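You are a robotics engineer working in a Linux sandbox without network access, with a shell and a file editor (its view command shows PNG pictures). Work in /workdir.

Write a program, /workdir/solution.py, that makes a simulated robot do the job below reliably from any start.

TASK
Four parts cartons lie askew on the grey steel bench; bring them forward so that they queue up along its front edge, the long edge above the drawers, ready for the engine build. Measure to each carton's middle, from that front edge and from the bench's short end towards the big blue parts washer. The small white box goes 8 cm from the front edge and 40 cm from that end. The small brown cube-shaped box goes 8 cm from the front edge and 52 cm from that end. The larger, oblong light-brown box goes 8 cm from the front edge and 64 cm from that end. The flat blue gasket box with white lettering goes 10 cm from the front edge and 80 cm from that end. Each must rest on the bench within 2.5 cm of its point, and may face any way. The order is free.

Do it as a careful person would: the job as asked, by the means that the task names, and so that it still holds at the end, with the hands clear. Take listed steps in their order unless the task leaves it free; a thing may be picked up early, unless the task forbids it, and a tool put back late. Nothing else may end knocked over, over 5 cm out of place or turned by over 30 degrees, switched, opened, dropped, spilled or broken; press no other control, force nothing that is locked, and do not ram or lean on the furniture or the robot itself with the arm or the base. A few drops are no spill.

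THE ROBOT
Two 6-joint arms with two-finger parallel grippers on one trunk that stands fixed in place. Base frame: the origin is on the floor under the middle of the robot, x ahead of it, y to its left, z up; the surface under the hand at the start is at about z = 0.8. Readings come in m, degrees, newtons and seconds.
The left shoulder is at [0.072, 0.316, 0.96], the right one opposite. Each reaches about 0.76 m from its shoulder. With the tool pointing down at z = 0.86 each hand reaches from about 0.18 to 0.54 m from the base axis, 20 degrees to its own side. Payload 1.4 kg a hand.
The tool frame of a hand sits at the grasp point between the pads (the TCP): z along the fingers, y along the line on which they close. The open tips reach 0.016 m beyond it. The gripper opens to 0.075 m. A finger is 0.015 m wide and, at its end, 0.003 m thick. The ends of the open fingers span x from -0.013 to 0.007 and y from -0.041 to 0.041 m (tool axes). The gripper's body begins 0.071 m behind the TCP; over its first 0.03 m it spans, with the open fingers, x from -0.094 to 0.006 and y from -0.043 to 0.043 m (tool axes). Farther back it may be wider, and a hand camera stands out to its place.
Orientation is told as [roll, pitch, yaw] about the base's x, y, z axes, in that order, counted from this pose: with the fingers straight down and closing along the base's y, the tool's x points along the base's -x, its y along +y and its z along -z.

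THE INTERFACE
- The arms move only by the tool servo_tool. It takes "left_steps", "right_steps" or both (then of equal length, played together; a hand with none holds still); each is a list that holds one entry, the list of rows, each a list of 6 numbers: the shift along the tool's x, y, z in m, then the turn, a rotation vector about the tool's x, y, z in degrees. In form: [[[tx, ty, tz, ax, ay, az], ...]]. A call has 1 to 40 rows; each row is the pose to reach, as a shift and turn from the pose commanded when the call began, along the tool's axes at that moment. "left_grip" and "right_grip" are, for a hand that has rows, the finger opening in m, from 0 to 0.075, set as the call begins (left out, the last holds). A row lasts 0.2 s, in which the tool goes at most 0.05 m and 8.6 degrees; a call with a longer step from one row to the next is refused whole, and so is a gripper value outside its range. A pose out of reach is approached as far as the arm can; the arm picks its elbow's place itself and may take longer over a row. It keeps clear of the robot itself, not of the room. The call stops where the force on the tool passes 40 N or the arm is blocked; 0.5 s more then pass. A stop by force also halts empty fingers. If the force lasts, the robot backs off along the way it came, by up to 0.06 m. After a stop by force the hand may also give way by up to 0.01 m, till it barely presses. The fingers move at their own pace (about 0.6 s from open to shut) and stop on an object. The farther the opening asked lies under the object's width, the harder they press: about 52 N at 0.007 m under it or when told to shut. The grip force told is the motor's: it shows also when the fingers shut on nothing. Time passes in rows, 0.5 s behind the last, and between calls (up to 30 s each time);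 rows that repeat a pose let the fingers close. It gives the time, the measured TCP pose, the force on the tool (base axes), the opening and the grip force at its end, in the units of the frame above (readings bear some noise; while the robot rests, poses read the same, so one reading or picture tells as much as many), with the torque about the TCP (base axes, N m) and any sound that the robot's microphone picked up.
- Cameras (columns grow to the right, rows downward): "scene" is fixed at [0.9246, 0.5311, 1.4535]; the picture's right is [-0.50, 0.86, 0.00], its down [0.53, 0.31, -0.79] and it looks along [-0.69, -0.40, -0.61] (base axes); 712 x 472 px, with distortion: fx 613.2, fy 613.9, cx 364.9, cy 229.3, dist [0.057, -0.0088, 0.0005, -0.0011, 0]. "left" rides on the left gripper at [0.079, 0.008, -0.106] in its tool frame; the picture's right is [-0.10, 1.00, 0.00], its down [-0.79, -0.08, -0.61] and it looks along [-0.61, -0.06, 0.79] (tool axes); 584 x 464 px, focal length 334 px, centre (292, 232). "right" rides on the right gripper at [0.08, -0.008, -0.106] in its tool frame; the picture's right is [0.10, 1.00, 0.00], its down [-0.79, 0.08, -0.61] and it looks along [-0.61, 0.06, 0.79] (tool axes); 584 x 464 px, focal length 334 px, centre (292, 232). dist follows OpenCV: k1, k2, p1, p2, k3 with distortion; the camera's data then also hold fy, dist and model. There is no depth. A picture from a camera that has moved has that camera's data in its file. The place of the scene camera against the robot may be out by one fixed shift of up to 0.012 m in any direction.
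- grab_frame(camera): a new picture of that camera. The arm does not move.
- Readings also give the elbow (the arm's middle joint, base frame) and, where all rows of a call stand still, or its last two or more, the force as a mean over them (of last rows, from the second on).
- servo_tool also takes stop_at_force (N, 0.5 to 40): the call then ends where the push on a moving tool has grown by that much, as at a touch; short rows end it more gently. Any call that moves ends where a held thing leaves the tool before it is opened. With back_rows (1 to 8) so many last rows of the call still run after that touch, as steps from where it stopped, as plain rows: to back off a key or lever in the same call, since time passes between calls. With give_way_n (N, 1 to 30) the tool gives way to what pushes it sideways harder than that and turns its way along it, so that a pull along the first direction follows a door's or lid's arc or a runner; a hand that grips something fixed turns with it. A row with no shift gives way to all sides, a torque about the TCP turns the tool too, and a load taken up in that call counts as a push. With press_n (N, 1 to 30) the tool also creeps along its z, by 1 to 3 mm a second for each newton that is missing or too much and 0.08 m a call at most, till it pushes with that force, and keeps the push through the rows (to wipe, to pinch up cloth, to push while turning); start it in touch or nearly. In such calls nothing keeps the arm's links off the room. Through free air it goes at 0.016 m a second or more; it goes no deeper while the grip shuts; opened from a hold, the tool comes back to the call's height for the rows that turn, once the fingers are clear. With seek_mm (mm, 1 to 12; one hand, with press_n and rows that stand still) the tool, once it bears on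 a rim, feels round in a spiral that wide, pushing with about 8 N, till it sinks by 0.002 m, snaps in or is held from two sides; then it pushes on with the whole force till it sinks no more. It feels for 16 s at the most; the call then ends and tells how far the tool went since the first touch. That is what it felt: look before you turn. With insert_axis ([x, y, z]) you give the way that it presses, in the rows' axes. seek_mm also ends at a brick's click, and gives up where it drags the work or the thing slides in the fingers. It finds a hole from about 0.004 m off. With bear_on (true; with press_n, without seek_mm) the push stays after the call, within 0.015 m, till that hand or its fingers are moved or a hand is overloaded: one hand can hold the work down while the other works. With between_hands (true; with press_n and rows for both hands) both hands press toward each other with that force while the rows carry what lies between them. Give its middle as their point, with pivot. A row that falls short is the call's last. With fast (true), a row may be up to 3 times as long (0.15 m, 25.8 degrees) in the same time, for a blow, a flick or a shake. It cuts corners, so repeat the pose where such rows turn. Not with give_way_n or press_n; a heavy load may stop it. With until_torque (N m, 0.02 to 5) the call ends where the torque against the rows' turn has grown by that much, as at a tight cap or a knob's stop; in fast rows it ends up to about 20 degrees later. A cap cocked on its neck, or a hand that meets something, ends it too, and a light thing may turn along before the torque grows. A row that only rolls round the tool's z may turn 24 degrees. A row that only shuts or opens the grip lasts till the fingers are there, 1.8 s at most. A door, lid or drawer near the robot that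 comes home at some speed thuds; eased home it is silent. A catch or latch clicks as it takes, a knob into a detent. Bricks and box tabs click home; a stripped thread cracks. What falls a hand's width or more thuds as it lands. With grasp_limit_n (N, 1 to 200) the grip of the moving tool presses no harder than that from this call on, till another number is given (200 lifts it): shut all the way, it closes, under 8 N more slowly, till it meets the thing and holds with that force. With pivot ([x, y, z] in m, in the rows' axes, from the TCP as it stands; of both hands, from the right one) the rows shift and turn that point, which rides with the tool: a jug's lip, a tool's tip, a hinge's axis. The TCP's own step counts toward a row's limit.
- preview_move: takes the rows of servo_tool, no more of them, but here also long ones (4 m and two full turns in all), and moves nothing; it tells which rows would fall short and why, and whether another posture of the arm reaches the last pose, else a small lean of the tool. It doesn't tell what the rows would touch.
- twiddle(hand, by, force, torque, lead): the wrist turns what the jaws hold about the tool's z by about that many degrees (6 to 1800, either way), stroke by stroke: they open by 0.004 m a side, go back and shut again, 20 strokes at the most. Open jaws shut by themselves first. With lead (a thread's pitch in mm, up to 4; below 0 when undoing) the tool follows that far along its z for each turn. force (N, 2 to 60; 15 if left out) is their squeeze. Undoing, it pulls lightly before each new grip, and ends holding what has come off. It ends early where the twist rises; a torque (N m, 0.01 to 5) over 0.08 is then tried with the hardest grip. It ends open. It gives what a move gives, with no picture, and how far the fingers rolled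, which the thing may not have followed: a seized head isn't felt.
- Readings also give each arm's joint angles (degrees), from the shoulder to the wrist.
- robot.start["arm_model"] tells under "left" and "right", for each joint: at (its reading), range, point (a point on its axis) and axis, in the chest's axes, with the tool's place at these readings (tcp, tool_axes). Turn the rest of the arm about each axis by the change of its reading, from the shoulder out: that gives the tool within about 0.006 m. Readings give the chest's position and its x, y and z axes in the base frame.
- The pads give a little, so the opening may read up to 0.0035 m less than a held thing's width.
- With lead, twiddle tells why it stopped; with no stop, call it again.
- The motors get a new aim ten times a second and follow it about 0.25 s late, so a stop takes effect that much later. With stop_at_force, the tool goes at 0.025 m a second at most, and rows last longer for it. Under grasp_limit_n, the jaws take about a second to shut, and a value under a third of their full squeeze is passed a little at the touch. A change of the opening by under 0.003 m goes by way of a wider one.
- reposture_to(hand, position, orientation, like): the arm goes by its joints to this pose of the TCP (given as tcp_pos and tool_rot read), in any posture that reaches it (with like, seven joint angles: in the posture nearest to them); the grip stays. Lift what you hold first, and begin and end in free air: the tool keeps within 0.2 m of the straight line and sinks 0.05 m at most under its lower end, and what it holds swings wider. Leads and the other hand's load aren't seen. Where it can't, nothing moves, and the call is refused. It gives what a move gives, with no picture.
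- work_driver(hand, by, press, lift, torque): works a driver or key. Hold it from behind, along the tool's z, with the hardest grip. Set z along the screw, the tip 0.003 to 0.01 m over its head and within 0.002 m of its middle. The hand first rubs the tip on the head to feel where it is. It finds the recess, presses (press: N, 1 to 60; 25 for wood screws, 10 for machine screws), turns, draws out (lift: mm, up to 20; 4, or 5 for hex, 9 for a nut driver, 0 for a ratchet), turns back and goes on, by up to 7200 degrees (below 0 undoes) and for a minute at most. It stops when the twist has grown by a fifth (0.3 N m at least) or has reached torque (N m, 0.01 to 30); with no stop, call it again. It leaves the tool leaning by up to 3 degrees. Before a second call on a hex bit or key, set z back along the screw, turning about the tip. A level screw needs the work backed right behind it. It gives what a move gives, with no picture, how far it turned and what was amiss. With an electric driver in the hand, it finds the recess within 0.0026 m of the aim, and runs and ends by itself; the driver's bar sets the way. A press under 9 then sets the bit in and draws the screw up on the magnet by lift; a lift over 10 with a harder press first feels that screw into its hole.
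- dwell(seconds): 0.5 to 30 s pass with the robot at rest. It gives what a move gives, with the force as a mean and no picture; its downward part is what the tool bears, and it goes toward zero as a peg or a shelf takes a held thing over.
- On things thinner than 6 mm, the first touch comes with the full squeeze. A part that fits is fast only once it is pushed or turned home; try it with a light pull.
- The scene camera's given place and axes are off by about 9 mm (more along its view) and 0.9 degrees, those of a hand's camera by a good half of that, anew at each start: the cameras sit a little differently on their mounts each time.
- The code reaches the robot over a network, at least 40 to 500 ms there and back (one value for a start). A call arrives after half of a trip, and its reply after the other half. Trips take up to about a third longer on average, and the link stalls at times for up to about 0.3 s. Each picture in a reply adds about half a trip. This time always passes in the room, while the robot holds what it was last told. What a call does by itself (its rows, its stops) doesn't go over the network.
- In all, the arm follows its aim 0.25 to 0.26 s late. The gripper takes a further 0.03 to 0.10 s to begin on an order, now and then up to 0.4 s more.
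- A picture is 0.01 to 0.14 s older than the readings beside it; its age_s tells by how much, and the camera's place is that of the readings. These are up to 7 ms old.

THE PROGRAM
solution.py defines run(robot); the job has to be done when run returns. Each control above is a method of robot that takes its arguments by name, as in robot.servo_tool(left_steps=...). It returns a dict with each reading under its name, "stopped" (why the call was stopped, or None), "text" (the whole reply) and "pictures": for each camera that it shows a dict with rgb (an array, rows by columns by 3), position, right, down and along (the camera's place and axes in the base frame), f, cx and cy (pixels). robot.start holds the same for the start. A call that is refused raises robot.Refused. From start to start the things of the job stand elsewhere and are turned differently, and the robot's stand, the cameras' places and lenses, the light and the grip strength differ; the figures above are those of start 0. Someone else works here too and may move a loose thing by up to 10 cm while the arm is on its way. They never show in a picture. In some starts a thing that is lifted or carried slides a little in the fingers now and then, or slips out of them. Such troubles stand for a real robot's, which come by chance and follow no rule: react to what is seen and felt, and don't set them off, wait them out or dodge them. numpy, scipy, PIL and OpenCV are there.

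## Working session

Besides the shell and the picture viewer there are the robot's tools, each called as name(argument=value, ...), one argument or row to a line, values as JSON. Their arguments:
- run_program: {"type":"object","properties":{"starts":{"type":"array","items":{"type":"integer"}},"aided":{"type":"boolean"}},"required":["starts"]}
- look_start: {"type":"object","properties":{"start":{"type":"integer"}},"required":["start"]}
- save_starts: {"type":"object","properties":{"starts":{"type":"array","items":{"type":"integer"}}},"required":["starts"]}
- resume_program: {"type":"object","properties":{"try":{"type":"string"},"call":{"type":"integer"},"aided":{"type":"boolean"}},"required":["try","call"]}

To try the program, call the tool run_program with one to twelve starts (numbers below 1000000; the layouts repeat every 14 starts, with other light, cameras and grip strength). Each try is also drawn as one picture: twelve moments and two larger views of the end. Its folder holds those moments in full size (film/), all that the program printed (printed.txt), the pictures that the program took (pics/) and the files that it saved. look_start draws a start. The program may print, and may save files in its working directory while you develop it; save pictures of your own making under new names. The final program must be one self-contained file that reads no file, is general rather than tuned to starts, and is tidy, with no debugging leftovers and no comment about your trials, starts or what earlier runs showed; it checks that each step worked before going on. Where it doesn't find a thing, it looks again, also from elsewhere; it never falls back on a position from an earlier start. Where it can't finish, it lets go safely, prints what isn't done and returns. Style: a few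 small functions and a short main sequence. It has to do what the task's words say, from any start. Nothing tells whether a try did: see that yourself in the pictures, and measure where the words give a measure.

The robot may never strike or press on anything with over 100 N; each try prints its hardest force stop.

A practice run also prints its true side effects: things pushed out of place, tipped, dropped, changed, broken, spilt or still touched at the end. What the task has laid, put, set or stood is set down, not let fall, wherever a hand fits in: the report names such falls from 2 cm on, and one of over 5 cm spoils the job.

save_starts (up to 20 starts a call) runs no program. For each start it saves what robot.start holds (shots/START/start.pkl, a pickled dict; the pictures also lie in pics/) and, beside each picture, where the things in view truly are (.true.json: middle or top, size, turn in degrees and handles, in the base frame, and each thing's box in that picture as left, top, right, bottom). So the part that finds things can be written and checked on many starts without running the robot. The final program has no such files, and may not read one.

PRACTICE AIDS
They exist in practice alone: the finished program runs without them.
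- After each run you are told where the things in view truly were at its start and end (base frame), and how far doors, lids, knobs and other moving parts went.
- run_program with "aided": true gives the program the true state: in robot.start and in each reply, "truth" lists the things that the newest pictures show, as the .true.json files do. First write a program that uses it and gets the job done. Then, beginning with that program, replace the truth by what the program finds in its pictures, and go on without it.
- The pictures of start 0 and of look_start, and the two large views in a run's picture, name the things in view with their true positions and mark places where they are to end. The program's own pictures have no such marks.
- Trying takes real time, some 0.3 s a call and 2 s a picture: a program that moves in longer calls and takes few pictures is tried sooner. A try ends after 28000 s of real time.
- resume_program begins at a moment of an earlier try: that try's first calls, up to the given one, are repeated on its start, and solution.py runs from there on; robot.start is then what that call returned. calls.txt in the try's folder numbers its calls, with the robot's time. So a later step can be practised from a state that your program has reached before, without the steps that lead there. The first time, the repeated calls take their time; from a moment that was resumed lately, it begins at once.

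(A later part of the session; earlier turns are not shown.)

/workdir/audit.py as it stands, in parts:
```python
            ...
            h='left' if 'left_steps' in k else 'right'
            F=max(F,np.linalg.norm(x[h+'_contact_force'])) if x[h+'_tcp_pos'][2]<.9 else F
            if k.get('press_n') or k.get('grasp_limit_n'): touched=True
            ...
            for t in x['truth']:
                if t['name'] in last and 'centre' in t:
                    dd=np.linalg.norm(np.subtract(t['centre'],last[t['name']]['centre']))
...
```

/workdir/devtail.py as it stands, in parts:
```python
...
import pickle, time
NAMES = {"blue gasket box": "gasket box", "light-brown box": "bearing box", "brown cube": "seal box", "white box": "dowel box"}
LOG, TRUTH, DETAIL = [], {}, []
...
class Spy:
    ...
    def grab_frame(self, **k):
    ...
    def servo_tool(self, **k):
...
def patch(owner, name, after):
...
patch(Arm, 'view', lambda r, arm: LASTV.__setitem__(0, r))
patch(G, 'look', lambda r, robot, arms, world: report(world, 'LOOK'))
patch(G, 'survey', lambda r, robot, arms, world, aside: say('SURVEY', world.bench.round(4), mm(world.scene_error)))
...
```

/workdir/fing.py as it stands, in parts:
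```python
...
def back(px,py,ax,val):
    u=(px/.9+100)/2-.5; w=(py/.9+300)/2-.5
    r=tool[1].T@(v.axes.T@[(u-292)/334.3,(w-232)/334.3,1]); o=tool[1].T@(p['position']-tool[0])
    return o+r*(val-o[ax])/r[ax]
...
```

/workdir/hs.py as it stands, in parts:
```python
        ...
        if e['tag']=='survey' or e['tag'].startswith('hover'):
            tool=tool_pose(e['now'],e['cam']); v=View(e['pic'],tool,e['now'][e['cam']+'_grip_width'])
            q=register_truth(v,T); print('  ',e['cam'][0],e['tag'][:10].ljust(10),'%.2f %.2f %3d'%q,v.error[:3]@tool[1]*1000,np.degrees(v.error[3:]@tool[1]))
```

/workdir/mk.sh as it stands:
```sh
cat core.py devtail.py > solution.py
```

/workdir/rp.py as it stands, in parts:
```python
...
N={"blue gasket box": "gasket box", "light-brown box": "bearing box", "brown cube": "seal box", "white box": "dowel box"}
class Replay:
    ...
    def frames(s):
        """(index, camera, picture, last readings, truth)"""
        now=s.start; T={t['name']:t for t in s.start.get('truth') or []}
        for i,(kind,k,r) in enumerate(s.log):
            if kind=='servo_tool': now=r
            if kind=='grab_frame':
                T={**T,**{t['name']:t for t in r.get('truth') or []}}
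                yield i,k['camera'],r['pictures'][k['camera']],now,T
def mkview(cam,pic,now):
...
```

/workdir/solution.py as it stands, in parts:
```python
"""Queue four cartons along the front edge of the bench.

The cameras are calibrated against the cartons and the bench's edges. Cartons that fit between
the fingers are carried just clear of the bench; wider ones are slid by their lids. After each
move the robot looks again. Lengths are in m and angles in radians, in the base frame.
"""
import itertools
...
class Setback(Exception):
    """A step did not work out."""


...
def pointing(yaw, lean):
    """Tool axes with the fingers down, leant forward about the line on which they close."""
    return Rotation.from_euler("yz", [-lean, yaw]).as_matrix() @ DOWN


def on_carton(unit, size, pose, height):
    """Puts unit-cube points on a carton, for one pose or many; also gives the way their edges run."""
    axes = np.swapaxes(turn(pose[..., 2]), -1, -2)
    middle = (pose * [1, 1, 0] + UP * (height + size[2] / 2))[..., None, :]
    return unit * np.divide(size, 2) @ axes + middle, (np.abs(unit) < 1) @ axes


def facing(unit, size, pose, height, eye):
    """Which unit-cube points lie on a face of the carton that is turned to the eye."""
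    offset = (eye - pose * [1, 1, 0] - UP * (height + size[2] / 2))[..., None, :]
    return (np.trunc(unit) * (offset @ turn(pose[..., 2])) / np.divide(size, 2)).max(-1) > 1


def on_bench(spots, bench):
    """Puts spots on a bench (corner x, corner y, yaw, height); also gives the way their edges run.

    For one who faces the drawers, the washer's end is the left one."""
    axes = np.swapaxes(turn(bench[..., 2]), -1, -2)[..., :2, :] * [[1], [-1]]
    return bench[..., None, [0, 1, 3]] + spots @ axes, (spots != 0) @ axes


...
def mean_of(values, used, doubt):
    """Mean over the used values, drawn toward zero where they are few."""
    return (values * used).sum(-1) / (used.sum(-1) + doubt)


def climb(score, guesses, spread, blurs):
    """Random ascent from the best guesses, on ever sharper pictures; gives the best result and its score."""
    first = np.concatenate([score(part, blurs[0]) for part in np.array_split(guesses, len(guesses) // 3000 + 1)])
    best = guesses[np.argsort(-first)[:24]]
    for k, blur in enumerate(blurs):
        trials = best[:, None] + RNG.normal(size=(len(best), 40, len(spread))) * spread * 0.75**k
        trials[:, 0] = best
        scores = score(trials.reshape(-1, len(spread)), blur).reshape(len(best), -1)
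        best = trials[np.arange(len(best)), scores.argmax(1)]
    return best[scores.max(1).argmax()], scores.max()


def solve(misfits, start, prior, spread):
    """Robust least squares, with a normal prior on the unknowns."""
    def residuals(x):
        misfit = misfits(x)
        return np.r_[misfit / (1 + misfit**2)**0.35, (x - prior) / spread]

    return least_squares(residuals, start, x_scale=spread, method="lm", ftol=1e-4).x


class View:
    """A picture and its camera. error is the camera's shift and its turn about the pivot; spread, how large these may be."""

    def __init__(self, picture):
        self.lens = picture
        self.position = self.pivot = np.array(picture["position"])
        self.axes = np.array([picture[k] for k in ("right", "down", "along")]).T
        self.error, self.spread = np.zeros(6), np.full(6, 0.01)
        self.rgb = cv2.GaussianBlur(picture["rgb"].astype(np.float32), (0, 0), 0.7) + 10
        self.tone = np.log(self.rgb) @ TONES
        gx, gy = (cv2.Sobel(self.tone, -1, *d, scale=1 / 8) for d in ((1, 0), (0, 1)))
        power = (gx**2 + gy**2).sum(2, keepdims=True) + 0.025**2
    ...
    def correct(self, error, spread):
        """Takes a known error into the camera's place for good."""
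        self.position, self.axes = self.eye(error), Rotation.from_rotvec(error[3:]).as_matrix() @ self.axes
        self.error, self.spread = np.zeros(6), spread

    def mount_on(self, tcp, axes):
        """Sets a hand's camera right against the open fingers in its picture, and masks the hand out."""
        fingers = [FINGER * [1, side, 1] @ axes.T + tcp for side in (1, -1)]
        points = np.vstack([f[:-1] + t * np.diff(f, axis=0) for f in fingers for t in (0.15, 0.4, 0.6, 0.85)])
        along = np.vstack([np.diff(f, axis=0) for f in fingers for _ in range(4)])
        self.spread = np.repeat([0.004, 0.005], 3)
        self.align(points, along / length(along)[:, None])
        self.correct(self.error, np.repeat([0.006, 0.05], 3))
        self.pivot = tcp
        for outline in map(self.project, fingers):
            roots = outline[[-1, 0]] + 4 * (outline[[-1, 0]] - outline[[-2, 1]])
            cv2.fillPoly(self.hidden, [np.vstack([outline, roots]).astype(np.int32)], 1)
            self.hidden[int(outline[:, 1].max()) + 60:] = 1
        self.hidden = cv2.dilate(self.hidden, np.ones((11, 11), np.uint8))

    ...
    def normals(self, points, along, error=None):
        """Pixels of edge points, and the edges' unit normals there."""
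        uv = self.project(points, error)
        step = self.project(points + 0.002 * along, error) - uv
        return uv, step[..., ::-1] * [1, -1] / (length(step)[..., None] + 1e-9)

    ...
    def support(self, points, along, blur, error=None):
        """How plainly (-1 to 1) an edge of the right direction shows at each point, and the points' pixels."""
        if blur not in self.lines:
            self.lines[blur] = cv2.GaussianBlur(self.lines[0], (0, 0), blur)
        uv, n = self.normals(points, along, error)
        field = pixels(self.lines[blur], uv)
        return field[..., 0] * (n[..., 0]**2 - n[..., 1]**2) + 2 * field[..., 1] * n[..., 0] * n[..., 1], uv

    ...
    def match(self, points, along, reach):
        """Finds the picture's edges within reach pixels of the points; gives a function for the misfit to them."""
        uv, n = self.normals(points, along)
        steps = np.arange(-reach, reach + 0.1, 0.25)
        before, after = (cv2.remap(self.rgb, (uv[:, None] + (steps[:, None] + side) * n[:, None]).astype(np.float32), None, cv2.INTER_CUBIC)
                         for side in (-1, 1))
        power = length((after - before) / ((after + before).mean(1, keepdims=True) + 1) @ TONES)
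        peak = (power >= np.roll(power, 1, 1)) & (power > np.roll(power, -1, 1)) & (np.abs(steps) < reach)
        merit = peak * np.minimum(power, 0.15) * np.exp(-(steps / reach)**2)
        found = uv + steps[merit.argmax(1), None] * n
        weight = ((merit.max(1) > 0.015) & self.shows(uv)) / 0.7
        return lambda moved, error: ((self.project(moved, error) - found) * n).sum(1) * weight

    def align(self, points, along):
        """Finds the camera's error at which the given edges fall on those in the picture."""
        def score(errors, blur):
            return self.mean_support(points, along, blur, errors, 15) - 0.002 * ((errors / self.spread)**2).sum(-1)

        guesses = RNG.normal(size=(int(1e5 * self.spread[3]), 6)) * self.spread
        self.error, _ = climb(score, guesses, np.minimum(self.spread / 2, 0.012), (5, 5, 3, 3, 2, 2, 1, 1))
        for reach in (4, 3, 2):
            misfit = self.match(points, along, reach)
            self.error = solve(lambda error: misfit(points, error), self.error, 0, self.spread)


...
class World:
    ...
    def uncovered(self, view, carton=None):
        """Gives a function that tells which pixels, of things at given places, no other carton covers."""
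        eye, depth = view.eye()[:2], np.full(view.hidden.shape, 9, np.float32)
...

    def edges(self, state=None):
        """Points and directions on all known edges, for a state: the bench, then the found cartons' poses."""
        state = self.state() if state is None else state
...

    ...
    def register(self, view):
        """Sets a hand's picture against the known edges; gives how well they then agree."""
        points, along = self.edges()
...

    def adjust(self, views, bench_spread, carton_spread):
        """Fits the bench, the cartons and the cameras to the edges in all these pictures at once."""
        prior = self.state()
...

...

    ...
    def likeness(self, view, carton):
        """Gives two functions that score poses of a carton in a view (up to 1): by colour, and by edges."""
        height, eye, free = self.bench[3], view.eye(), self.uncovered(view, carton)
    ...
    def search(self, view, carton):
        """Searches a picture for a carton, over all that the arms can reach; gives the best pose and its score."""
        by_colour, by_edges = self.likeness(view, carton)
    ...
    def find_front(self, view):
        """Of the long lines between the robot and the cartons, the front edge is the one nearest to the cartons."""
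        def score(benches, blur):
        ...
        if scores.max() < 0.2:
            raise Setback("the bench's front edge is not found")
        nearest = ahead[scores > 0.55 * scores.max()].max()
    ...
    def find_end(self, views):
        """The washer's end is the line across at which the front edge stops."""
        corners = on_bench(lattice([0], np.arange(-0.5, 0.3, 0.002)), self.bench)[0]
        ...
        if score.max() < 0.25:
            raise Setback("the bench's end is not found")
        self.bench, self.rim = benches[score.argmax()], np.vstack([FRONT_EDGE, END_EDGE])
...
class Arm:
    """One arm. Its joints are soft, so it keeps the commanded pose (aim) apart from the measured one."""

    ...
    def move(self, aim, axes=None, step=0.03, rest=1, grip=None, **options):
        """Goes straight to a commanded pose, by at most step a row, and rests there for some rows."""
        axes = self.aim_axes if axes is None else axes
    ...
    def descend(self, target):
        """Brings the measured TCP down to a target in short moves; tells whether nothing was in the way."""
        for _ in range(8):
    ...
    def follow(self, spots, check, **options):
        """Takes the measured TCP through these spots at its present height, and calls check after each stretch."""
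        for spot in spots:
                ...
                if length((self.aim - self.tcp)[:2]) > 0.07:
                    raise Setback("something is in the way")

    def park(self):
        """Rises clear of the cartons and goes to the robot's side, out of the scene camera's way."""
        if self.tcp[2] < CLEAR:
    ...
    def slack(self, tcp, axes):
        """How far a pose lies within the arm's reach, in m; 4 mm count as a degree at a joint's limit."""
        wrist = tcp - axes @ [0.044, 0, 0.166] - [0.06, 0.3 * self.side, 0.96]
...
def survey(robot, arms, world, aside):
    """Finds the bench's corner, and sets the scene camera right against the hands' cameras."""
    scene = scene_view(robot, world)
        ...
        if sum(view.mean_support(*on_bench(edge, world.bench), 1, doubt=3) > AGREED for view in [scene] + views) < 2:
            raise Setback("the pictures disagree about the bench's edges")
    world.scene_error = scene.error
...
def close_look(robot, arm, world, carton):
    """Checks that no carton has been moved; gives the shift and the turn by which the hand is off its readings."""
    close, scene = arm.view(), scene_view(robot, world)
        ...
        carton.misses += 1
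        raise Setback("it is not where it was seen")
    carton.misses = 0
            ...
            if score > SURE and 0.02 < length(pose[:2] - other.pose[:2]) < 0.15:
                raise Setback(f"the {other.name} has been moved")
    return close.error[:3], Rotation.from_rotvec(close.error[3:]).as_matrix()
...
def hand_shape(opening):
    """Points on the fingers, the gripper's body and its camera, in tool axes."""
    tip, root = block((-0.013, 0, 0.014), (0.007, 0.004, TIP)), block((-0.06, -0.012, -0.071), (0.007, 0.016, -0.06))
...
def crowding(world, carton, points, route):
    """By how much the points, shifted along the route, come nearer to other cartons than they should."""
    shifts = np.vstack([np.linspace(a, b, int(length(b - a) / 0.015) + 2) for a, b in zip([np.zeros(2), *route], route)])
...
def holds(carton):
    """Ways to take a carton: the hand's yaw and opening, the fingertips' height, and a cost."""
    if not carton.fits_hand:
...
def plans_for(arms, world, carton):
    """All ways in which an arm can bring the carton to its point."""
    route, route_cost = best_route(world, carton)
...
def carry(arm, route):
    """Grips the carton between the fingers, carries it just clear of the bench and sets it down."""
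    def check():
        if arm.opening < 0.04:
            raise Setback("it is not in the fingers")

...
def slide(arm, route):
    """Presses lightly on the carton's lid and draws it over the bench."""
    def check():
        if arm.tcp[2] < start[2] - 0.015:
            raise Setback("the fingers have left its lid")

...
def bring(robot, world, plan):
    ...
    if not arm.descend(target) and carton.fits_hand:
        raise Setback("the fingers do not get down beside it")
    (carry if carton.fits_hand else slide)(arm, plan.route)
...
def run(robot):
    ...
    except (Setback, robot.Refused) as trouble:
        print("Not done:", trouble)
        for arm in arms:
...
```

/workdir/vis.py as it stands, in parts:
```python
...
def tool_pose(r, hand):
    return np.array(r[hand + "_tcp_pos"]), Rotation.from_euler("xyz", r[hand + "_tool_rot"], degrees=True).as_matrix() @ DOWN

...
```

```bash
cd /workdir; cp core.py core_v1.py; cat > core.py <<'E'
"""Queue four cartons along the front edge of the bench.

The cameras are set right against the cartons and the bench's edges. Cartons that fit between
the fingers are carried just clear of the bench; wider ones are slid by their lids. After each
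move the robot looks again. Lengths are in m and angles in radians, in the base frame.
"""
import itertools
from collections import namedtuple
from contextlib import suppress
from dataclasses import dataclass, field

import cv2
import numpy as np
from scipy.optimize import least_squares
from scipy.spatial.transform import Rotation

UP = np.array([0.0, 0.0, 1.0])
FLAT = 1 - UP
SIDE = {"left": 1, "right": -1}
DOWN = np.diag([-1.0, 1.0, -1.0])  # tool axes with the fingers straight down
OPEN = 0.075
TIP = 0.016  # how far the fingertips reach beyond the TCP
HOVER = 0.09  # from this height over the bench, the fingertips pass over every carton
CLEAR = 0.92  # least height of the TCP on its way to and from the cartons
MARGIN = 0.02  # the room that is kept from other cartons
STRETCH = 0.06  # how far a carton is moved between two checks
AIM, ALLOWED = 0.010, 0.025  # how near its point a carton is wanted, and how near it has to be
MAX_MOVES = 16

SEEN, SURE = 0.42, 0.5  # least scores of a carton that counts as found, and as found beyond doubt
AGREED = 0.3  # least score of a picture against the known edges
BEVEL = 0.0004  # rounded edges make a carton look this much smaller
TONES = np.float32([[1 / 3, 1, 0.5], [1 / 3, 0, -1], [1 / 3, -1, 0.5]])  # RGB to lightness, warmth and tint
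# How far a fit may move the bench (corner x, corner y, yaw, height) and a carton (x, y, yaw).
FREE_BENCH, FREE_CARTON, FIXED = np.array([0.05, 0.05, 0.05, 0.004]), np.array([0.03, 0.03, 0.3]), 1e-5
RNG = np.random.default_rng(0)


@dataclass(eq=False)
class Carton:
    name: str
    size: tuple
    warmth: tuple  # range of log(red / blue) on its faces, against the grey of the bench
    lightness: float  # least log brightness of its lid, against the bench
    spot: tuple  # where it goes: from the front edge, from the washer's end
    pose: np.ndarray = None  # x, y, yaw; None while it is not found
    score: float = 0  # how well that pose fits its picture
    moves: int = 0
    failed: list = field(default_factory=list)  # the hand's yaw in each failed move since the last good one

    @property
    def fits_hand(self):
        return max(self.size[:2]) < OPEN - 0.005


def make_cartons():
    return [
        Carton("blue gasket box", (0.16, 0.12, 0.03), (-1.1, -0.2), -0.6, (0.10, 0.80)),
        Carton("light-brown box", (0.075, 0.1, 0.055), (0.18, 0.36), -0.4, (0.08, 0.64)),
        Carton("brown cube", (0.05, 0.05, 0.067), (0.38, 0.62), -0.6, (0.08, 0.52)),
        Carton("white box", (0.05, 0.06, 0.025), (-0.06, 0.09), 0.15, (0.08, 0.40)),
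    ]


# hover and hold are places of the TCP from the carton's foot; route holds shifts from where the carton is.
Plan = namedtuple("Plan", "cost carton arm yaw axes opening hover hold route")


class Setback(Exception):
    """A step did not work out."""


# ---------------------------------------------------------------- geometry

def lattice(*axes):
    return np.array(list(itertools.product(*axes)), float)


# Sample points on the cube from -1 to 1, and on the bench's edges (from the front, from the end).
CORNERS = lattice((-1, 1), (-1, 1), (-1, 1))
EDGES = np.vstack([np.roll(lattice(np.linspace(-0.8, 0.8, 6), (-1, 1), (-1, 1)), k, 1) for k in range(3)])
FACES = np.vstack([np.roll(lattice((-1, 1), (-0.7, 0, 0.7), (-0.7, 0, 0.7)), k, 1) for k in range(3)])
FRONT_EDGE = lattice([0], np.linspace(0.02, 1.2, 60))
END_EDGE = lattice(np.linspace(0.02, 0.4, 20), [0])
# Outline of an open finger as the hand's camera sees it, in tool axes.
FINGER = np.array([[-30.5, 37.5, -20], [-7.2, 37.5, 13.2], [6.2, 37.5, 16],
                   [6.2, 40.5, 16], [4, 46.6, -8], [4, 56, -30]]) / 1000


def length(v):
    return np.linalg.norm(v, axis=-1)


def shortened(v, most):
    return v * min(1, most / (length(v) + 1e-9))


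def turn(yaw):
    c, s = np.cos(yaw), np.sin(yaw)
    zero = 0 * c
    return np.stack([c, -s, zero, s, c, zero, zero, zero, zero + 1], -1).reshape(*np.shape(yaw), 3, 3)


def pointing(yaw, lean):
    """Tool axes with the fingers down, leant forward about the line on which they close."""
    return Rotation.from_euler("yz", [-lean, yaw]).as_matrix() @ DOWN


def on_carton(unit, size, pose, height):
    """Puts unit-cube points on a carton, for one pose or many; also gives the way their edges run."""
    axes = np.swapaxes(turn(pose[..., 2]), -1, -2)
    middle = (pose * FLAT + UP * (height + size[2] / 2))[..., None, :]
    return unit * np.divide(size, 2) @ axes + middle, (np.abs(unit) < 1) @ axes


def facing(unit, size, pose, height, eye):
    """Which unit-cube points lie on a face of the carton that is turned to the eye."""
    offset = (eye - pose * FLAT - UP * (height + size[2] / 2))[..., None, :]
    return (np.trunc(unit) * (offset @ turn(pose[..., 2])) / np.divide(size, 2)).max(-1) > 1


def on_bench(spots, bench):
    """Puts spots on a bench (corner x, corner y, yaw, height); also gives the way their edges run.

    For one who faces the drawers, the washer's end is the left one."""
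    axes = np.swapaxes(turn(bench[..., 2]), -1, -2)[..., :2, :] * [[1], [-1]]
    return bench[..., None, [0, 1, 3]] + spots @ axes, (spots != 0) @ axes


# ---------------------------------------------------------------- pictures

def pixels(image, uv):
    col, row = (np.clip(uv[..., k] + 0.5, 0, image.shape[1 - k] - 1).astype(int) for k in (0, 1))
    return image[row, col]


def mean_of(values, used, doubt):
    """Mean over the used values, drawn toward zero where they are few."""
    return (values * used).sum(-1) / (used.sum(-1) + doubt)


def climb(score, guesses, spread, blurs):
    """Random ascent from the best guesses, on ever sharper pictures; gives the best result and its score."""
    first = np.concatenate([score(part, blurs[0]) for part in np.array_split(guesses, len(guesses) // 3000 + 1)])
    best = guesses[np.argsort(-first)[:24]]
    for k, blur in enumerate(blurs):
        trials = best[:, None] + RNG.normal(size=(len(best), 40, len(spread))) * spread * 0.75**k
        trials[:, 0] = best
        scores = score(trials.reshape(-1, len(spread)), blur).reshape(len(best), -1)
        best = trials[np.arange(len(best)), scores.argmax(1)]
    return best[scores.max(1).argmax()], scores.max()


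def solve(misfits, start, prior, spread):
    """Robust least squares, with a normal prior on the unknowns."""
    def residuals(x):
        misfit = misfits(x)
        return np.r_[misfit / (1 + misfit**2)**0.35, (x - prior) / spread]

    return least_squares(residuals, start, x_scale=spread, method="lm", ftol=1e-4).x


class View:
    """A picture and its camera.

    error is the camera's shift and its turn about the pivot; spread tells how large these may be."""

    def __init__(self, picture):
        self.lens = picture
        self.position = self.pivot = np.array(picture["position"])
        self.axes = np.array([picture[k] for k in ("right", "down", "along")]).T
        self.error, self.spread = np.zeros(6), np.full(6, 0.01)
        self.rgb = cv2.GaussianBlur(picture["rgb"].astype(np.float32), (0, 0), 0.7) + 10
        self.tone = np.log(self.rgb) @ TONES
        gx, gy = (cv2.Sobel(self.tone, -1, *d, scale=1 / 8) for d in ((1, 0), (0, 1)))
        power = (gx**2 + gy**2).sum(2, keepdims=True) + 0.025**2
        self.lines = {0: np.dstack([(gx**2 - gy**2).sum(2), 2 * (gx * gy).sum(2)]) / power}  # by blur
        self.hidden = np.zeros(self.rgb.shape[:2], np.uint8)

    def correct(self, error, spread):
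        """Takes a known error into the camera's place for good."""
        self.position, self.axes = self.eye(error), Rotation.from_rotvec(error[3:]).as_matrix() @ self.axes
        self.error, self.spread = np.zeros(6), spread

    def mount_on(self, tcp, axes):
        """Sets a hand's camera right against the open fingers in its picture, and masks the hand out."""
        fingers = [FINGER * [1, side, 1] @ axes.T + tcp for side in (1, -1)]
        points = np.vstack([f[:-1] + t * np.diff(f, axis=0) for f in fingers for t in (0.15, 0.4, 0.6, 0.85)])
        along = np.vstack([np.diff(f, axis=0) for f in fingers for _ in range(4)])
        self.spread = np.repeat([0.004, 0.005], 3)
        self.align(points, along / length(along)[:, None])
        self.correct(self.error, np.repeat([0.006, 0.05], 3))
        self.pivot = tcp
        for outline in map(self.project, fingers):
            roots = outline[[-1, 0]] + 4 * (outline[[-1, 0]] - outline[[-2, 1]])
            cv2.fillPoly(self.hidden, [np.vstack([outline, roots]).astype(np.int32)], 1)
            self.hidden[int(outline[:, 1].max()) + 60:] = 1
        self.hidden = cv2.dilate(self.hidden, np.ones((11, 11), np.uint8))

    def eye(self, error=None):
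        error = self.error if error is None else error
        return self.pivot + error[..., :3] + Rotation.from_rotvec(error[..., 3:]).apply(self.position - self.pivot)

    def project(self, points, error=None):
        error = self.error if error is None else error
        q = (points - self.eye(error)[..., None, :]) @ (Rotation.from_rotvec(error[..., 3:]).as_matrix() @ self.axes)
        x, y = (np.clip(q[..., k] / np.maximum(q[..., 2], 1e-3), -2, 2) for k in (0, 1))
        lens = self.lens
        if "dist" in lens:
            k1, k2, p1, p2, k3 = lens["dist"]
            r = x * x + y * y
            gain = 1 + r * (k1 + r * (k2 + r * k3)) + 2 * (p1 * y + p2 * x)
            x, y = x * gain + p2 * r, y * gain + p1 * r
        return np.stack([lens["f"] * x + lens["cx"], lens.get("fy", lens["f"]) * y + lens["cy"]], -1)

    def normals(self, points, along, error=None):
        """Pixels of edge points, and the edges' unit normals there."""
        uv = self.project(points, error)
        step = self.project(points + 0.002 * along, error) - uv
        return uv, step[..., ::-1] * [1, -1] / (length(step)[..., None] + 1e-9)

    def shows(self, uv):
        middle = np.divide(self.hidden.shape[::-1], 2)
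        return (np.abs(uv - middle) < middle - 3).all(-1) & (pixels(self.hidden, uv) == 0)

    def support(self, points, along, blur, error=None):
        """How plainly (-1 to 1) an edge of the right direction shows at each point, and the points' pixels."""
        if blur not in self.lines:
            self.lines[blur] = cv2.GaussianBlur(self.lines[0], (0, 0), blur)
        uv, n = self.normals(points, along, error)
        line = pixels(self.lines[blur], uv)
        return line[..., 0] * (n[..., 0]**2 - n[..., 1]**2) + 2 * line[..., 1] * n[..., 0] * n[..., 1], uv

    def mean_support(self, points, along, blur, error=None, doubt=5):
        support, uv = self.support(points, along, blur, error)
        return mean_of(support, self.shows(uv), doubt)

    def match(self, points, along, reach):
        """Finds the picture's edges within reach pixels of the points; gives a function for the misfit to them."""
        uv, n = self.normals(points, along)
        steps = np.arange(-reach, reach + 0.1, 0.25)
        probes = (uv[:, None] + (steps[:, None] + side) * n[:, None] for side in (-1, 1))
        before, after = (cv2.remap(self.rgb, p.astype(np.float32), None, cv2.INTER_CUBIC) for p in probes)
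        power = length((after - before) / ((after + before).mean(1, keepdims=True) + 1) @ TONES)
        peak = (power >= np.roll(power, 1, 1)) & (power > np.roll(power, -1, 1)) & (np.abs(steps) < reach)
        merit = peak * np.minimum(power, 0.15) * np.exp(-(steps / reach)**2)
        found = uv + steps[merit.argmax(1), None] * n
        weight = ((merit.max(1) > 0.015) & self.shows(uv)) / 0.7
        return lambda moved, error: ((self.project(moved, error) - found) * n).sum(1) * weight

    def align(self, points, along):
        """Finds the camera's error at which the given edges fall on those in the picture."""
        def score(errors, blur):
            return self.mean_support(points, along, blur, errors, 15) - 0.002 * ((errors / self.spread)**2).sum(-1)

        guesses = RNG.normal(size=(int(1e5 * self.spread[3]), 6)) * self.spread
        self.error, _ = climb(score, guesses, np.minimum(self.spread / 2, 0.012), (5, 5, 3, 3, 2, 2, 1, 1))
        for reach in (4, 3, 2):
            misfit = self.match(points, along, reach)
            self.error = solve(lambda error: misfit(points, error), self.error, 0, self.spread)


# ---------------------------------------------------------------- the bench and the cartons on it

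class World:
    """What is known of the bench and the cartons."""

    def __init__(self):
        self.cartons = make_cartons()
        self.bench = np.array([0.3, 0.6, 0.0, 0.8])  # a first guess, till its edges are found
        self.rim = FRONT_EDGE  # the spots on its edges that are known
        self.scene_error = None  # known once the bench is measured

    def found(self, but=None):
        return [c for c in self.cartons if c.pose is not None and c is not but]

    def doubtful(self):
        return [c for c in self.cartons if c.score < SURE + 0.1 * len(c.failed)]

    def goal(self, carton):
        return on_bench(np.array([carton.spot]), self.bench)[0][0, :2]

    def off_by(self, carton):
        return length(carton.pose[:2] - self.goal(carton))

    def state(self):
        return np.concatenate([self.bench] + [c.pose for c in self.found()])

    def edges(self, state):
        """Points and directions on all known edges, for a state: the bench, then the found cartons' poses."""
        parts = [on_carton(EDGES, np.subtract(c.size, BEVEL), pose, state[3])
                 for c, pose in zip(self.found(), state[4:].reshape(-1, 3))]
        return [np.vstack(part) for part in zip(*parts, on_bench(self.rim, state[:4]))]

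    def uncovered(self, view, carton=None):
        """Gives a function that tells which pixels, of things at given places, no other carton covers."""
        eye, depth = view.eye()[:2], np.full(view.hidden.shape, 9, np.float32)
        for other in sorted(self.found(carton), key=lambda c: -length(c.pose[:2] - eye)):
            corners = view.project(on_carton(CORNERS, other.size, other.pose, self.bench[3])[0])
            cv2.fillConvexPoly(depth, cv2.convexHull(corners.astype(np.int32)), float(length(other.pose[:2] - eye)))
        return lambda uv, places: pixels(depth, uv) > length(places[..., :2] - eye) - 0.04

    def in_sight(self, view, points):
        """Which of the points on the known edges no carton hides from the camera."""
        places = np.vstack([np.tile(c.pose, (len(EDGES), 1)) for c in self.found()] + [points[-len(self.rim):]])
        turned = [facing(EDGES, c.size, c.pose, self.bench[3], view.eye()) for c in self.found()]
        free = self.uncovered(view)(view.project(points), places)
        return np.concatenate(turned + [np.ones(len(self.rim), bool)]) & free

    def register(self, view):
        """Sets a hand's picture against the known edges; gives how well they then agree."""
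        points, along = self.edges(self.state())
        near = (np.abs(view.project(points) / view.hidden.shape[::-1] - 0.5) < 0.65).all(1)
        near &= self.in_sight(view, points)
        if near.sum() < 10:
            return 0
        view.align(points[near], along[near])
        return view.mean_support(points[near], along[near], 1)

    def adjust(self, views, bench_spread, carton_spread):
        """Fits the bench, the cartons and the cameras to the edges in all these pictures at once."""
        def misfits(x):
            moved, errors = self.edges(x[:count])[0], x[count:].reshape(-1, 6)
            return np.concatenate([m(moved[s], e) for m, s, e in zip(matches, sights, errors)])

        count, prior = len(self.state()), np.r_[self.state(), np.zeros(6 * len(views))]
        spread = np.concatenate([bench_spread] + [carton_spread] * len(self.found()) + [v.spread for v in views])
        for reach in (4, 3, 2):
            points, along = self.edges(self.state())
            sights = [self.in_sight(v, points) for v in views]
            matches = [v.match(points[s], along[s], reach) for v, s in zip(views, sights)]
            best = solve(misfits, np.concatenate([self.state()] + [v.error for v in views]), prior, spread)
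            self.bench = best[:4]
            for carton, pose in zip(self.found(), best[4:count].reshape(-1, 3)):
                carton.pose = pose
            for view, error in zip(views, best[count:].reshape(-1, 6)):
                view.error = error

    def likeness(self, view, carton):
        """Gives two functions that score poses of a carton in a view (up to 1): by colour, and by edges."""
        height, eye, free = self.bench[3], view.eye(), self.uncovered(view, carton)
        steel = view.project(lattice(np.linspace(0.36, 0.62, 20), np.linspace(-0.5, 0.55, 60), [height]))
        steel = pixels(view.tone, steel[view.shows(steel)]) if view.shows(steel).any() else view.tone[view.hidden == 0]
        light, warmth, _ = np.moveaxis(view.tone - np.median(steel, 0), 2, 0)
        hue = np.exp(-((warmth - np.clip(warmth, *carton.warmth)) / 0.06)**2)
        bright = np.exp(-(np.minimum(light - carton.lightness, 0) / 0.2)**2)

        def usable(unit, poses, uv):
            return facing(unit, carton.size, poses, height, eye) & view.shows(uv) & free(uv, poses[:, None])

        def by_colour(poses):
            uv = view.project(on_carton(FACES, carton.size, poses, height)[0])
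            used = usable(FACES, poses, uv)
            return mean_of(pixels(hue, uv), used, 1) * mean_of(pixels(bright, uv), used & (FACES[:, 2] == 1), 0.5)

        def by_edges(poses, blur):
            support, uv = view.support(*on_carton(EDGES, carton.size, poses, height), blur)
            used = usable(EDGES, poses, uv)
            each_way = mean_of(support.reshape(len(poses), 3, -1), used.reshape(len(poses), 3, -1), 1).clip(0)
            return np.sqrt(mean_of(support, used, 6).clip(0) * each_way[:, :2].min(1))

        return by_colour, by_edges

    def shown(self, view, carton):
        """How plainly a picture shows the carton where it is thought to be."""
        _, by_edges = self.likeness(view, carton)
        return by_edges(carton.pose[None], 1)[0]

    def search(self, view, carton):
        """Searches a picture for a carton, over all that the arms can reach; gives the best pose and its score."""
        by_colour, by_edges = self.likeness(view, carton)
        width = min(carton.size[:2])
        spots = lattice(np.arange(0.22, 0.74, width / 6), np.arange(-0.62, 0.68, width / 6), [0])
        for other in self.found(carton):
            spots = spots[length(spots[:, :2] - other.pose[:2]) > 0.45 * (width + min(other.size[:2]))]
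        colour = by_colour(spots)
        if colour.max() < 0.1:
            return None, 0
        guesses = spots[colour >= 0.5 * colour.max(), None] + lattice([0], [0], np.radians(np.arange(0, 180, 15)))
        return climb(lambda poses, blur: by_edges(poses, blur) * np.sqrt(by_colour(poses)), guesses.reshape(-1, 3),
                     np.array([width / 12, width / 12, 0.12]), (2, 2, 1.5, 1.5, 1, 1, 1, 1))

    def find_doubtful(self, views):
        for carton, view in itertools.product(self.doubtful(), views):
            pose, score = self.search(view, carton)
            if score > max(SEEN, carton.score):
                carton.pose, carton.score = pose, score

    def find_anew(self, view):
        for carton in self.cartons:
            carton.pose, carton.score = None, 0
        for _ in range(2):  # a half-hidden carton shows better once the one before it is known
            self.find_doubtful([view])

    def find_front(self, view):
        """Of the long lines between the robot and the cartons, the front edge is the one nearest to the cartons."""
        def score(benches, blur):
            return view.mean_support(*on_bench(FRONT_EDGE, benches), blur)

        farthest = max(min([c.pose[0] - 0.02 for c in self.found()] + [0.45]), 0.26)
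        ahead, yaw = lattice(np.arange(0.16, farthest, 0.003), np.arange(-0.12, 0.12, 0.008)).T
        guesses = np.tile(self.bench, (len(yaw), 1))
        guesses[:, 0], guesses[:, 2] = ahead - self.bench[1] * yaw, yaw
        scores = score(guesses, 1)
        if scores.max() < 0.2:
            raise Setback("the bench's front edge is not found")
        guesses = guesses[ahead > ahead[scores > 0.55 * scores.max()].max() - 0.05]
        self.bench, _ = climb(score, guesses, np.array([0.002, 0, 0.003, 0]), (1.5, 1.5, 1, 1))
        self.rim = FRONT_EDGE

    def find_end(self, views):
        """The washer's end is the line across at which the front edge stops."""
        corners = on_bench(lattice([0], np.arange(-0.5, 0.3, 0.002)), self.bench)[0]
        benches = np.insert(corners, 2, self.bench[2], axis=1)
        end, before, beyond = (
            np.max([v.mean_support(*on_bench(spots, benches), 1.5, doubt=3) for v in views], 0).clip(0)
            for spots in (END_EDGE, FRONT_EDGE[:6], -FRONT_EDGE[:6]))
        score = end * (1 + before - beyond)
        if score.max() < AGREED:
            raise Setback("the bench's end is not found")
        self.bench, self.rim = benches[score.argmax()], np.vstack([FRONT_EDGE, END_EDGE])


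# ---------------------------------------------------------------- the arms

class Arm:
    """One arm. Its joints are soft, so it keeps the commanded pose (aim) apart from the measured one."""

    def __init__(self, robot, name):
        self.robot, self.name, self.side = robot, name, SIDE[name]
        self.read(robot.start)
        self.aim, self.aim_axes = self.tcp, self.axes

    def read(self, reply):
        self.tcp = np.array(reply[self.name + "_tcp_pos"])
        self.axes = Rotation.from_euler("xyz", reply[self.name + "_tool_rot"], degrees=True).as_matrix() @ DOWN
        self.opening = reply[self.name + "_grip_width"]

    def move(self, aim, axes=None, step=0.03, rest=1, grip=None, **options):
        """Goes straight to a commanded pose, by at most step a row, and rests there for some rows."""
        axes = self.aim_axes if axes is None else axes
        shift = self.aim_axes.T @ (aim - self.aim)
        twist = Rotation.from_matrix(self.aim_axes.T @ axes).as_rotvec(degrees=True)
        count = min(int(max(length(shift) / step, length(twist) / 6)) + 1, 40 - rest)
        parts = np.minimum(np.arange(1, count + rest + 1) / count, 1)
        options[self.name + "_steps"] = [np.outer(parts, np.r_[shift, twist]).tolist()]
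        if grip is not None:
            options[self.name + "_grip"] = grip
        reply = self.robot.servo_tool(**options)
        self.read(reply)
        self.aim, self.aim_axes = (self.tcp, self.axes) if reply["stopped"] else (aim, axes)
        if reply["stopped"]:
            raise Setback(reply["stopped"])

    def descend(self, target):
        """Brings the measured TCP down to a target in short moves; tells whether nothing was in the way."""
        for _ in range(10):
            if self.tcp[2] < target[2] + 0.004:
                return length(target - self.tcp) < 0.015
            if self.tcp[2] > self.aim[2] + 0.02:  # more than the joints' friction accounts for
                break
            self.move(self.aim + shortened(target - self.tcp, 0.022), step=0.008)
        return False

    def follow(self, spots, check, **options):
        """Takes the measured TCP through these spots at its present height, and calls check after each stretch."""
        for spot in spots:
            for _ in range(int(length(spot - self.tcp[:2]) / STRETCH) + 4):
                if length(spot - self.tcp[:2]) < 0.004:
                    break
                self.move(self.aim + np.r_[shortened(spot - self.tcp[:2], STRETCH), 0], step=0.012, **options)
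                check()
                if length((self.aim - self.tcp)[:2]) > 0.07:
                    raise Setback("something is in the way")

    def park(self):
        """Rises clear of the cartons and goes to the robot's side, out of the scene camera's way."""
        if self.tcp[2] < CLEAR:
            self.move(np.r_[self.tcp[:2], self.aim[2]], self.axes)  # a strained arm would drag a carton along
            self.move(self.aim + UP * (CLEAR + 0.015 - self.tcp[2]), step=0.015, rest=0)
        self.aim, self.aim_axes = self.tcp, self.axes
        self.move(np.array([0.14, 0.5 * self.side, 1.0]), pointing(0.8 * self.side, 0), grip=OPEN)
        self.aim, self.aim_axes = self.tcp, self.axes

    def view(self):
        view = View(self.robot.grab_frame(camera=self.name)["pictures"][self.name])
        view.mount_on(self.tcp, self.axes)
        return view

    def slack(self, tcp, axes):
        """How far a pose lies within the arm's reach, in m; 4 mm count as a degree at a joint's limit."""
        wrist = tcp - axes @ [0.044, 0, 0.166] - [0.06, 0.3 * self.side, 0.96]
        local = turn(-np.arctan2(wrist[1], wrist[0])) @ axes
        pitch = np.arctan2(-local[2, 2], local[0, 2])
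        out, rise = length(wrist[:2]) - 0.02 - 0.074 * np.cos(pitch), wrist[2] + 0.074 * np.sin(pitch)
        span, upper, fore = np.hypot(out, rise), 0.264, 0.252
        droop = np.arccos(np.clip((span**2 + fore**2 - upper**2) / (2 * fore * span), -1, 1)) - np.arctan2(rise, out)
        bend, roll = np.degrees(pitch - droop) - 13.8, np.degrees(np.arctan2(local[1, 0], local[1, 1]))
        return min(upper + fore - span, span - 0.12, 0.004 * (88 - abs(bend)), 0.004 * (118 - abs(roll)))


# ---------------------------------------------------------------- looking

def scene_view(robot, world):
    view = View(robot.grab_frame(camera="scene")["pictures"]["scene"])
    if world.scene_error is not None:
        view.correct(world.scene_error, np.full(6, FIXED))
    return view


def sweep(robot, arms, world, scene, aside):
    """Looks over the bench with the hands' cameras; gives the pictures that agree with the scene camera's."""
    views, x = [], max(0.21, world.bench[0] - 0.08)
    for arm, places in zip(arms, ((0.52, 0.41, 0.16), (-0.12, -0.34))):
        try:
            for y in np.add(places, aside):
                arm.move(np.array([x, y, 1.04]), pointing(0.6 * (y - 0.3 * arm.side), 0.25), rest=3)
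                views.append(arm.view())
        finally:
            arm.park()
    again = scene_view(robot, world)
    again.error = scene.error
    for carton in world.found():
        if world.shown(again, carton) < 0.6 * world.shown(scene, carton) - 0.05:
            raise Setback(f"the {carton.name} has been moved")
    views = [view for view in views if world.register(view) > AGREED]
    world.find_doubtful(views)
    return views


def survey(robot, arms, world, aside):
    """Finds the bench's corner, and sets the scene camera right against the hands' cameras."""
    scene, end_fixed = scene_view(robot, world), FREE_BENCH * [1, 0.01, 1, 1]
    world.find_anew(scene)
    world.find_front(scene)
    world.adjust([scene], end_fixed, FREE_CARTON)
    views = [scene] + sweep(robot, arms, world, scene, aside)
    world.adjust(views, end_fixed, FREE_CARTON)
    world.find_end(views)
    world.adjust(views, FREE_BENCH, FREE_CARTON)
    for edge in (FRONT_EDGE, END_EDGE):
        if sum(view.mean_support(*on_bench(edge, world.bench), 1, doubt=3) > AGREED for view in views) < 2:
            raise Setback("the pictures disagree about the bench's edges")
    world.scene_error = scene.error


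def look(robot, arms, world, aside):
    """Finds all cartons anew, with the hands' cameras too where the scene camera leaves a doubt."""
    scene = scene_view(robot, world)
    world.find_anew(scene)
    views = [scene] + (sweep(robot, arms, world, scene, aside) if world.doubtful() else [])
    world.adjust(views, np.full(4, FIXED), FREE_CARTON)
    for carton in world.cartons:
        if carton.pose is None:
            raise Setback(f"the {carton.name} is not found")


def insist(looking, robot, arms, world):
    """Looks up to three times, each time from other places; tells whether it worked."""
    for aside in (0, 0.06, -0.06):
        try:
            looking(robot, arms, world, aside)
            return True
        except Setback as trouble:
            print("While looking:", trouble)
    return False


def close_look(robot, arm, world, carton):
    """Checks that no carton has been moved; gives the shift and the turn by which the hand is off its readings."""
    views = close, _ = arm.view(), scene_view(robot, world)
    world.register(close)
    world.adjust([close], np.full(4, FIXED), FREE_CARTON / 10)
    if world.shown(close, carton) < SEEN or length(close.error[:3]) > 0.025:
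        raise Setback("it is not where it was seen")
    for other in world.found(carton):
        if all(world.shown(view, other) < SEEN for view in views):
            pose, score = max((world.search(view, other) for view in views), key=lambda find: find[1])
            if score > SURE and 0.02 < length(pose[:2] - other.pose[:2]) < 0.15:
                raise Setback(f"the {other.name} has been moved")
    return close.error[:3], Rotation.from_rotvec(close.error[3:]).as_matrix()


# ---------------------------------------------------------------- planning

def block(low, high, unit=CORNERS):
    return (np.add(low, high) + unit * np.subtract(high, low)) / 2


def hand_shape(opening):
    """Points on the fingers, the gripper's body and its camera, in tool axes."""
    tip = block((-0.013, 0, 0.014), (0.007, 0.004, TIP))
    root = block((-0.06, -0.012, -0.071), (0.007, 0.016, -0.06))
    body = block((-0.094, -0.055, -0.11), (0.006, 0.055, -0.071), EDGES)
    camera = block((0.06, -0.025, -0.125), (0.1, 0.025, -0.087))
    finger = np.vstack(np.linspace(tip, root, 6)) + [0, opening / 2, 0]
    return np.vstack([finger, finger * [1, -1, 1], body, camera])


def crowding(world, carton, points, route):
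    """By how much the points, shifted along the route, come nearer to other cartons than they should."""
    legs = zip([np.zeros(2), *route], route)
    shifts = np.vstack([np.linspace(a, b, int(length(b - a) / 0.015) + 2) for a, b in legs])
    points, gap = points + np.pad(shifts, ((0, 0), (0, 1)))[:, None], np.ones(len(shifts))
    for other in world.found(carton):
        middle = np.r_[other.pose[:2], world.bench[3] + other.size[2] / 2]
        beyond = np.abs((points - middle) @ turn(other.pose[2])) - np.divide(other.size, 2)
        gap = np.minimum(gap, (length(beyond.clip(0)) + beyond.max(-1).clip(None, 0)).min(1))
    lack = (MARGIN - gap).clip(0)
    return lack.max() + lack.sum() / 10


def best_route(world, carton):
    """The carton's way to its point, straight or with one bend, and that way's cost."""
    whole = world.goal(carton) - carton.pose[:2]
    outline = on_carton(np.vstack([CORNERS, EDGES]), carton.size, carton.pose, world.bench[3] + 0.01)[0]
    bends = lattice(np.linspace(whole[0], max(0, whole[0] + 0.1), 5), whole[1] / 2 + np.linspace(-0.18, 0.18, 13))
    routes = [np.array([whole])] + [np.array([bend, whole]) for bend in bends]
    costs = [100 * crowding(world, carton, outline, route) + 0.2 * len(route)
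             + 5 * (length(route[0]) + length(whole - route[0]) - length(whole)) for route in routes]
    return routes[np.argmin(costs)], min(costs)


def holds(carton):
    """Ways to take a carton: the hand's yaw and opening, the fingertips' height, and a cost."""
    width, height = min(carton.size[:2]), carton.size[2]
    if not carton.fits_hand:
        return [(yaw, 0.55 * width, height, 0) for yaw in np.radians(range(-90, 91, 15))]
    return [(carton.pose[2] + k * np.pi / 2 + askew, OPEN, max(0.008, height - 0.035),
             40 * (carton.size[1 - k % 2] - width) + 3 * abs(askew)) for k in range(4) for askew in (0, -0.25, 0.25)]


def plans_for(arms, world, carton):
    """All ways in which an arm can bring the carton to its point."""
    route, route_cost = best_route(world, carton)
    foot, leans = carton.pose * FLAT, np.radians(range(0, 50, 5))
    for arm, (yaw, opening, height, hold_cost), lean in itertools.product(arms, holds(carton), leans):
        axes = pointing(yaw, lean)
        hold = UP * (world.bench[3] + height) - TIP * axes[:, 2] * (UP if carton.fits_hand else 1)
        hover = hold - axes[:, 2] * (HOVER - height) / np.cos(lean)
        slack = min(arm.slack(foot + tcp, axes) for tcp in [hover, hold] + [hold + np.r_[s, 0] for s in route])
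        shape = hand_shape(opening) @ axes.T + foot + hold
        if slack > 0.004 and shape[:, 2].min() > world.bench[3] - 0.003:
            risk = 100 * crowding(world, carton, shape, route) + 40 * max(0, 0.03 - slack)
            strain = lean + 0.3 * (1 - np.cos(yaw)) + abs(world.goal(carton)[1] - 0.3 * arm.side)
            tried = carton.moves + sum(2 * np.cos(yaw - failed)**2 for failed in carton.failed[1:])
            cost = route_cost + hold_cost + risk + strain + tried
            yield Plan(cost, carton, arm, yaw, axes, opening, hover, hold, route)


def next_plan(arms, world):
    """The easiest move of a carton that is not yet at its point, or None."""
    astray = [c for c in world.found() if world.off_by(c) > min(AIM + 0.002 * c.moves, ALLOWED - 0.007)]
    return min((plan for c in astray for plan in plans_for(arms, world, c)), key=lambda plan: plan.cost, default=None)


# ---------------------------------------------------------------- moving a carton

def carry(arm, route):
    """Grips the carton between the fingers, carries it just clear of the bench and sets it down."""
    def check():
        if arm.opening < 0.04:
            raise Setback("it is not in the fingers")

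    start = arm.tcp
    try:
        arm.move(arm.aim, rest=0, grip=0.0, grasp_limit_n=20)
        check()
        arm.move(np.r_[arm.aim[:2], start[2] + 0.023], step=0.008)
        check()
        arm.follow(start[:2] + route, check)
    finally:
        with suppress(Setback):
            check()
            arm.move(np.r_[arm.aim[:2], start[2] - 0.012], step=0.006)
        arm.move(arm.aim, rest=2, grip=OPEN)


def slide(arm, route):
    """Presses lightly on the carton's lid and draws it over the bench."""
    def check():
        if arm.tcp[2] < start[2] - 0.015:
            raise Setback("the fingers have left its lid")

    start, press = arm.tcp, dict(press_n=4, insert_axis=(-UP @ arm.aim_axes).tolist())
    arm.move(arm.aim, rest=6, **press)
    check()
    lag = shortened(np.diff(route, axis=0, prepend=0)[-1], 0.005)  # the lid trails the pads
    arm.follow(start[:2] + route + lag, check, **press)


def bring(robot, world, plan):
    """Goes over the carton, takes a close look, comes down on it and moves it along its route."""
    arm, carton = plan.arm, plan.carton
    arm.move(carton.pose * FLAT + plan.hover + UP * 0.025, plan.axes, rest=0)
    arm.move(carton.pose * FLAT + plan.hover, step=0.01, rest=3)
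    shift, twist = close_look(robot, arm, world, carton)
    foot = carton.pose * FLAT - shift
    arm.move(arm.aim + (foot + plan.hover - arm.tcp) * FLAT, twist.T @ plan.axes, step=0.01, rest=2, grip=plan.opening)
    if not arm.descend(foot + plan.hold) and carton.fits_hand:
        raise Setback("the fingers do not get down beside it")
    (carry if carton.fits_hand else slide)(arm, plan.route)


# ---------------------------------------------------------------- the job

def queue_up(robot, arms, world):
    """Looks, moves a carton and looks again, till all are at their points."""
    insist(look, robot, arms, world)
    for _ in range(MAX_MOVES):
        plan = next_plan(arms, world)
        if plan is None:
            return
        plan.carton.moves += 1
        try:
            bring(robot, world, plan)
            plan.carton.failed.clear()
        except Setback as trouble:
            plan.carton.failed.append(plan.yaw)
            print(f"While moving the {plan.carton.name}: {trouble}")
        plan.arm.park()
        insist(look, robot, arms, world)


def report(world):
    for carton in world.cartons:
        if carton.pose is None or world.scene_error is None:
            print(f"Not done: the {carton.name} or its point is not found")
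        else:
            off = world.off_by(carton)
            verdict = "Done" if off < ALLOWED else "Not done"
            print(f"{verdict}: the {carton.name} was last seen {100 * off:.1f} cm from its point")


def run(robot):
    arms, world = [Arm(robot, name) for name in SIDE], World()
    try:
        for arm in arms:
            arm.park()
        if insist(survey, robot, arms, world):
            queue_up(robot, arms, world)
    except (Setback, robot.Refused) as trouble:
        print("Stopped:", trouble)
        for arm in arms:
            with suppress(Setback, robot.Refused):
                arm.park()
    report(world)
E
awk 'length>120{print FILENAME": "FNR}' core.py; python -m pyflakes core.py 2>&1 | head
python - <<'E'
s=open('devtail.py').read()
s=s.replace("patch(G, 'look', lambda r, robot, arms, world:","patch(G, 'look', lambda r, robot, arms, world, aside:")
open('devtail.py','w').write(s)
s=open('audit.py').read()
s=s.replace("if t['name'] in last and 'centre' in t:","if t['name'] in last and t['name'] in N.values():")
open('audit.py','w').write(s)
E
sh mk.sh; export OMP_NUM_THREADS=1 OPENBLAS_NUM_THREADS=1; python rp.py runs/012_start{4,5}; python t3.py 3 4 5 | grep -c . ; python t3.py 6 7 8 9 | awk '/NONE|c[3-9]\.|c[0-9][0-9]/' 
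```

```text
python3.13: No module named pyflakes
runs/012_start4 bench [2, -4, 2, -1] rel [[-1, 1], [-1, 1], [0, 2], [-1, 2]]
runs/012_start5 bench [-2, 0, 2, 1] rel [[-1, -1], [-1, 1], [-1, 1], [-1, 1]]
42
multiprocessing/process.py:108: UserWarning: Gimbal lock detected. Setting third angle to zero since it is not possible to uniquely determine all angles.
  self._target(*self._args, **self._kwargs)
```

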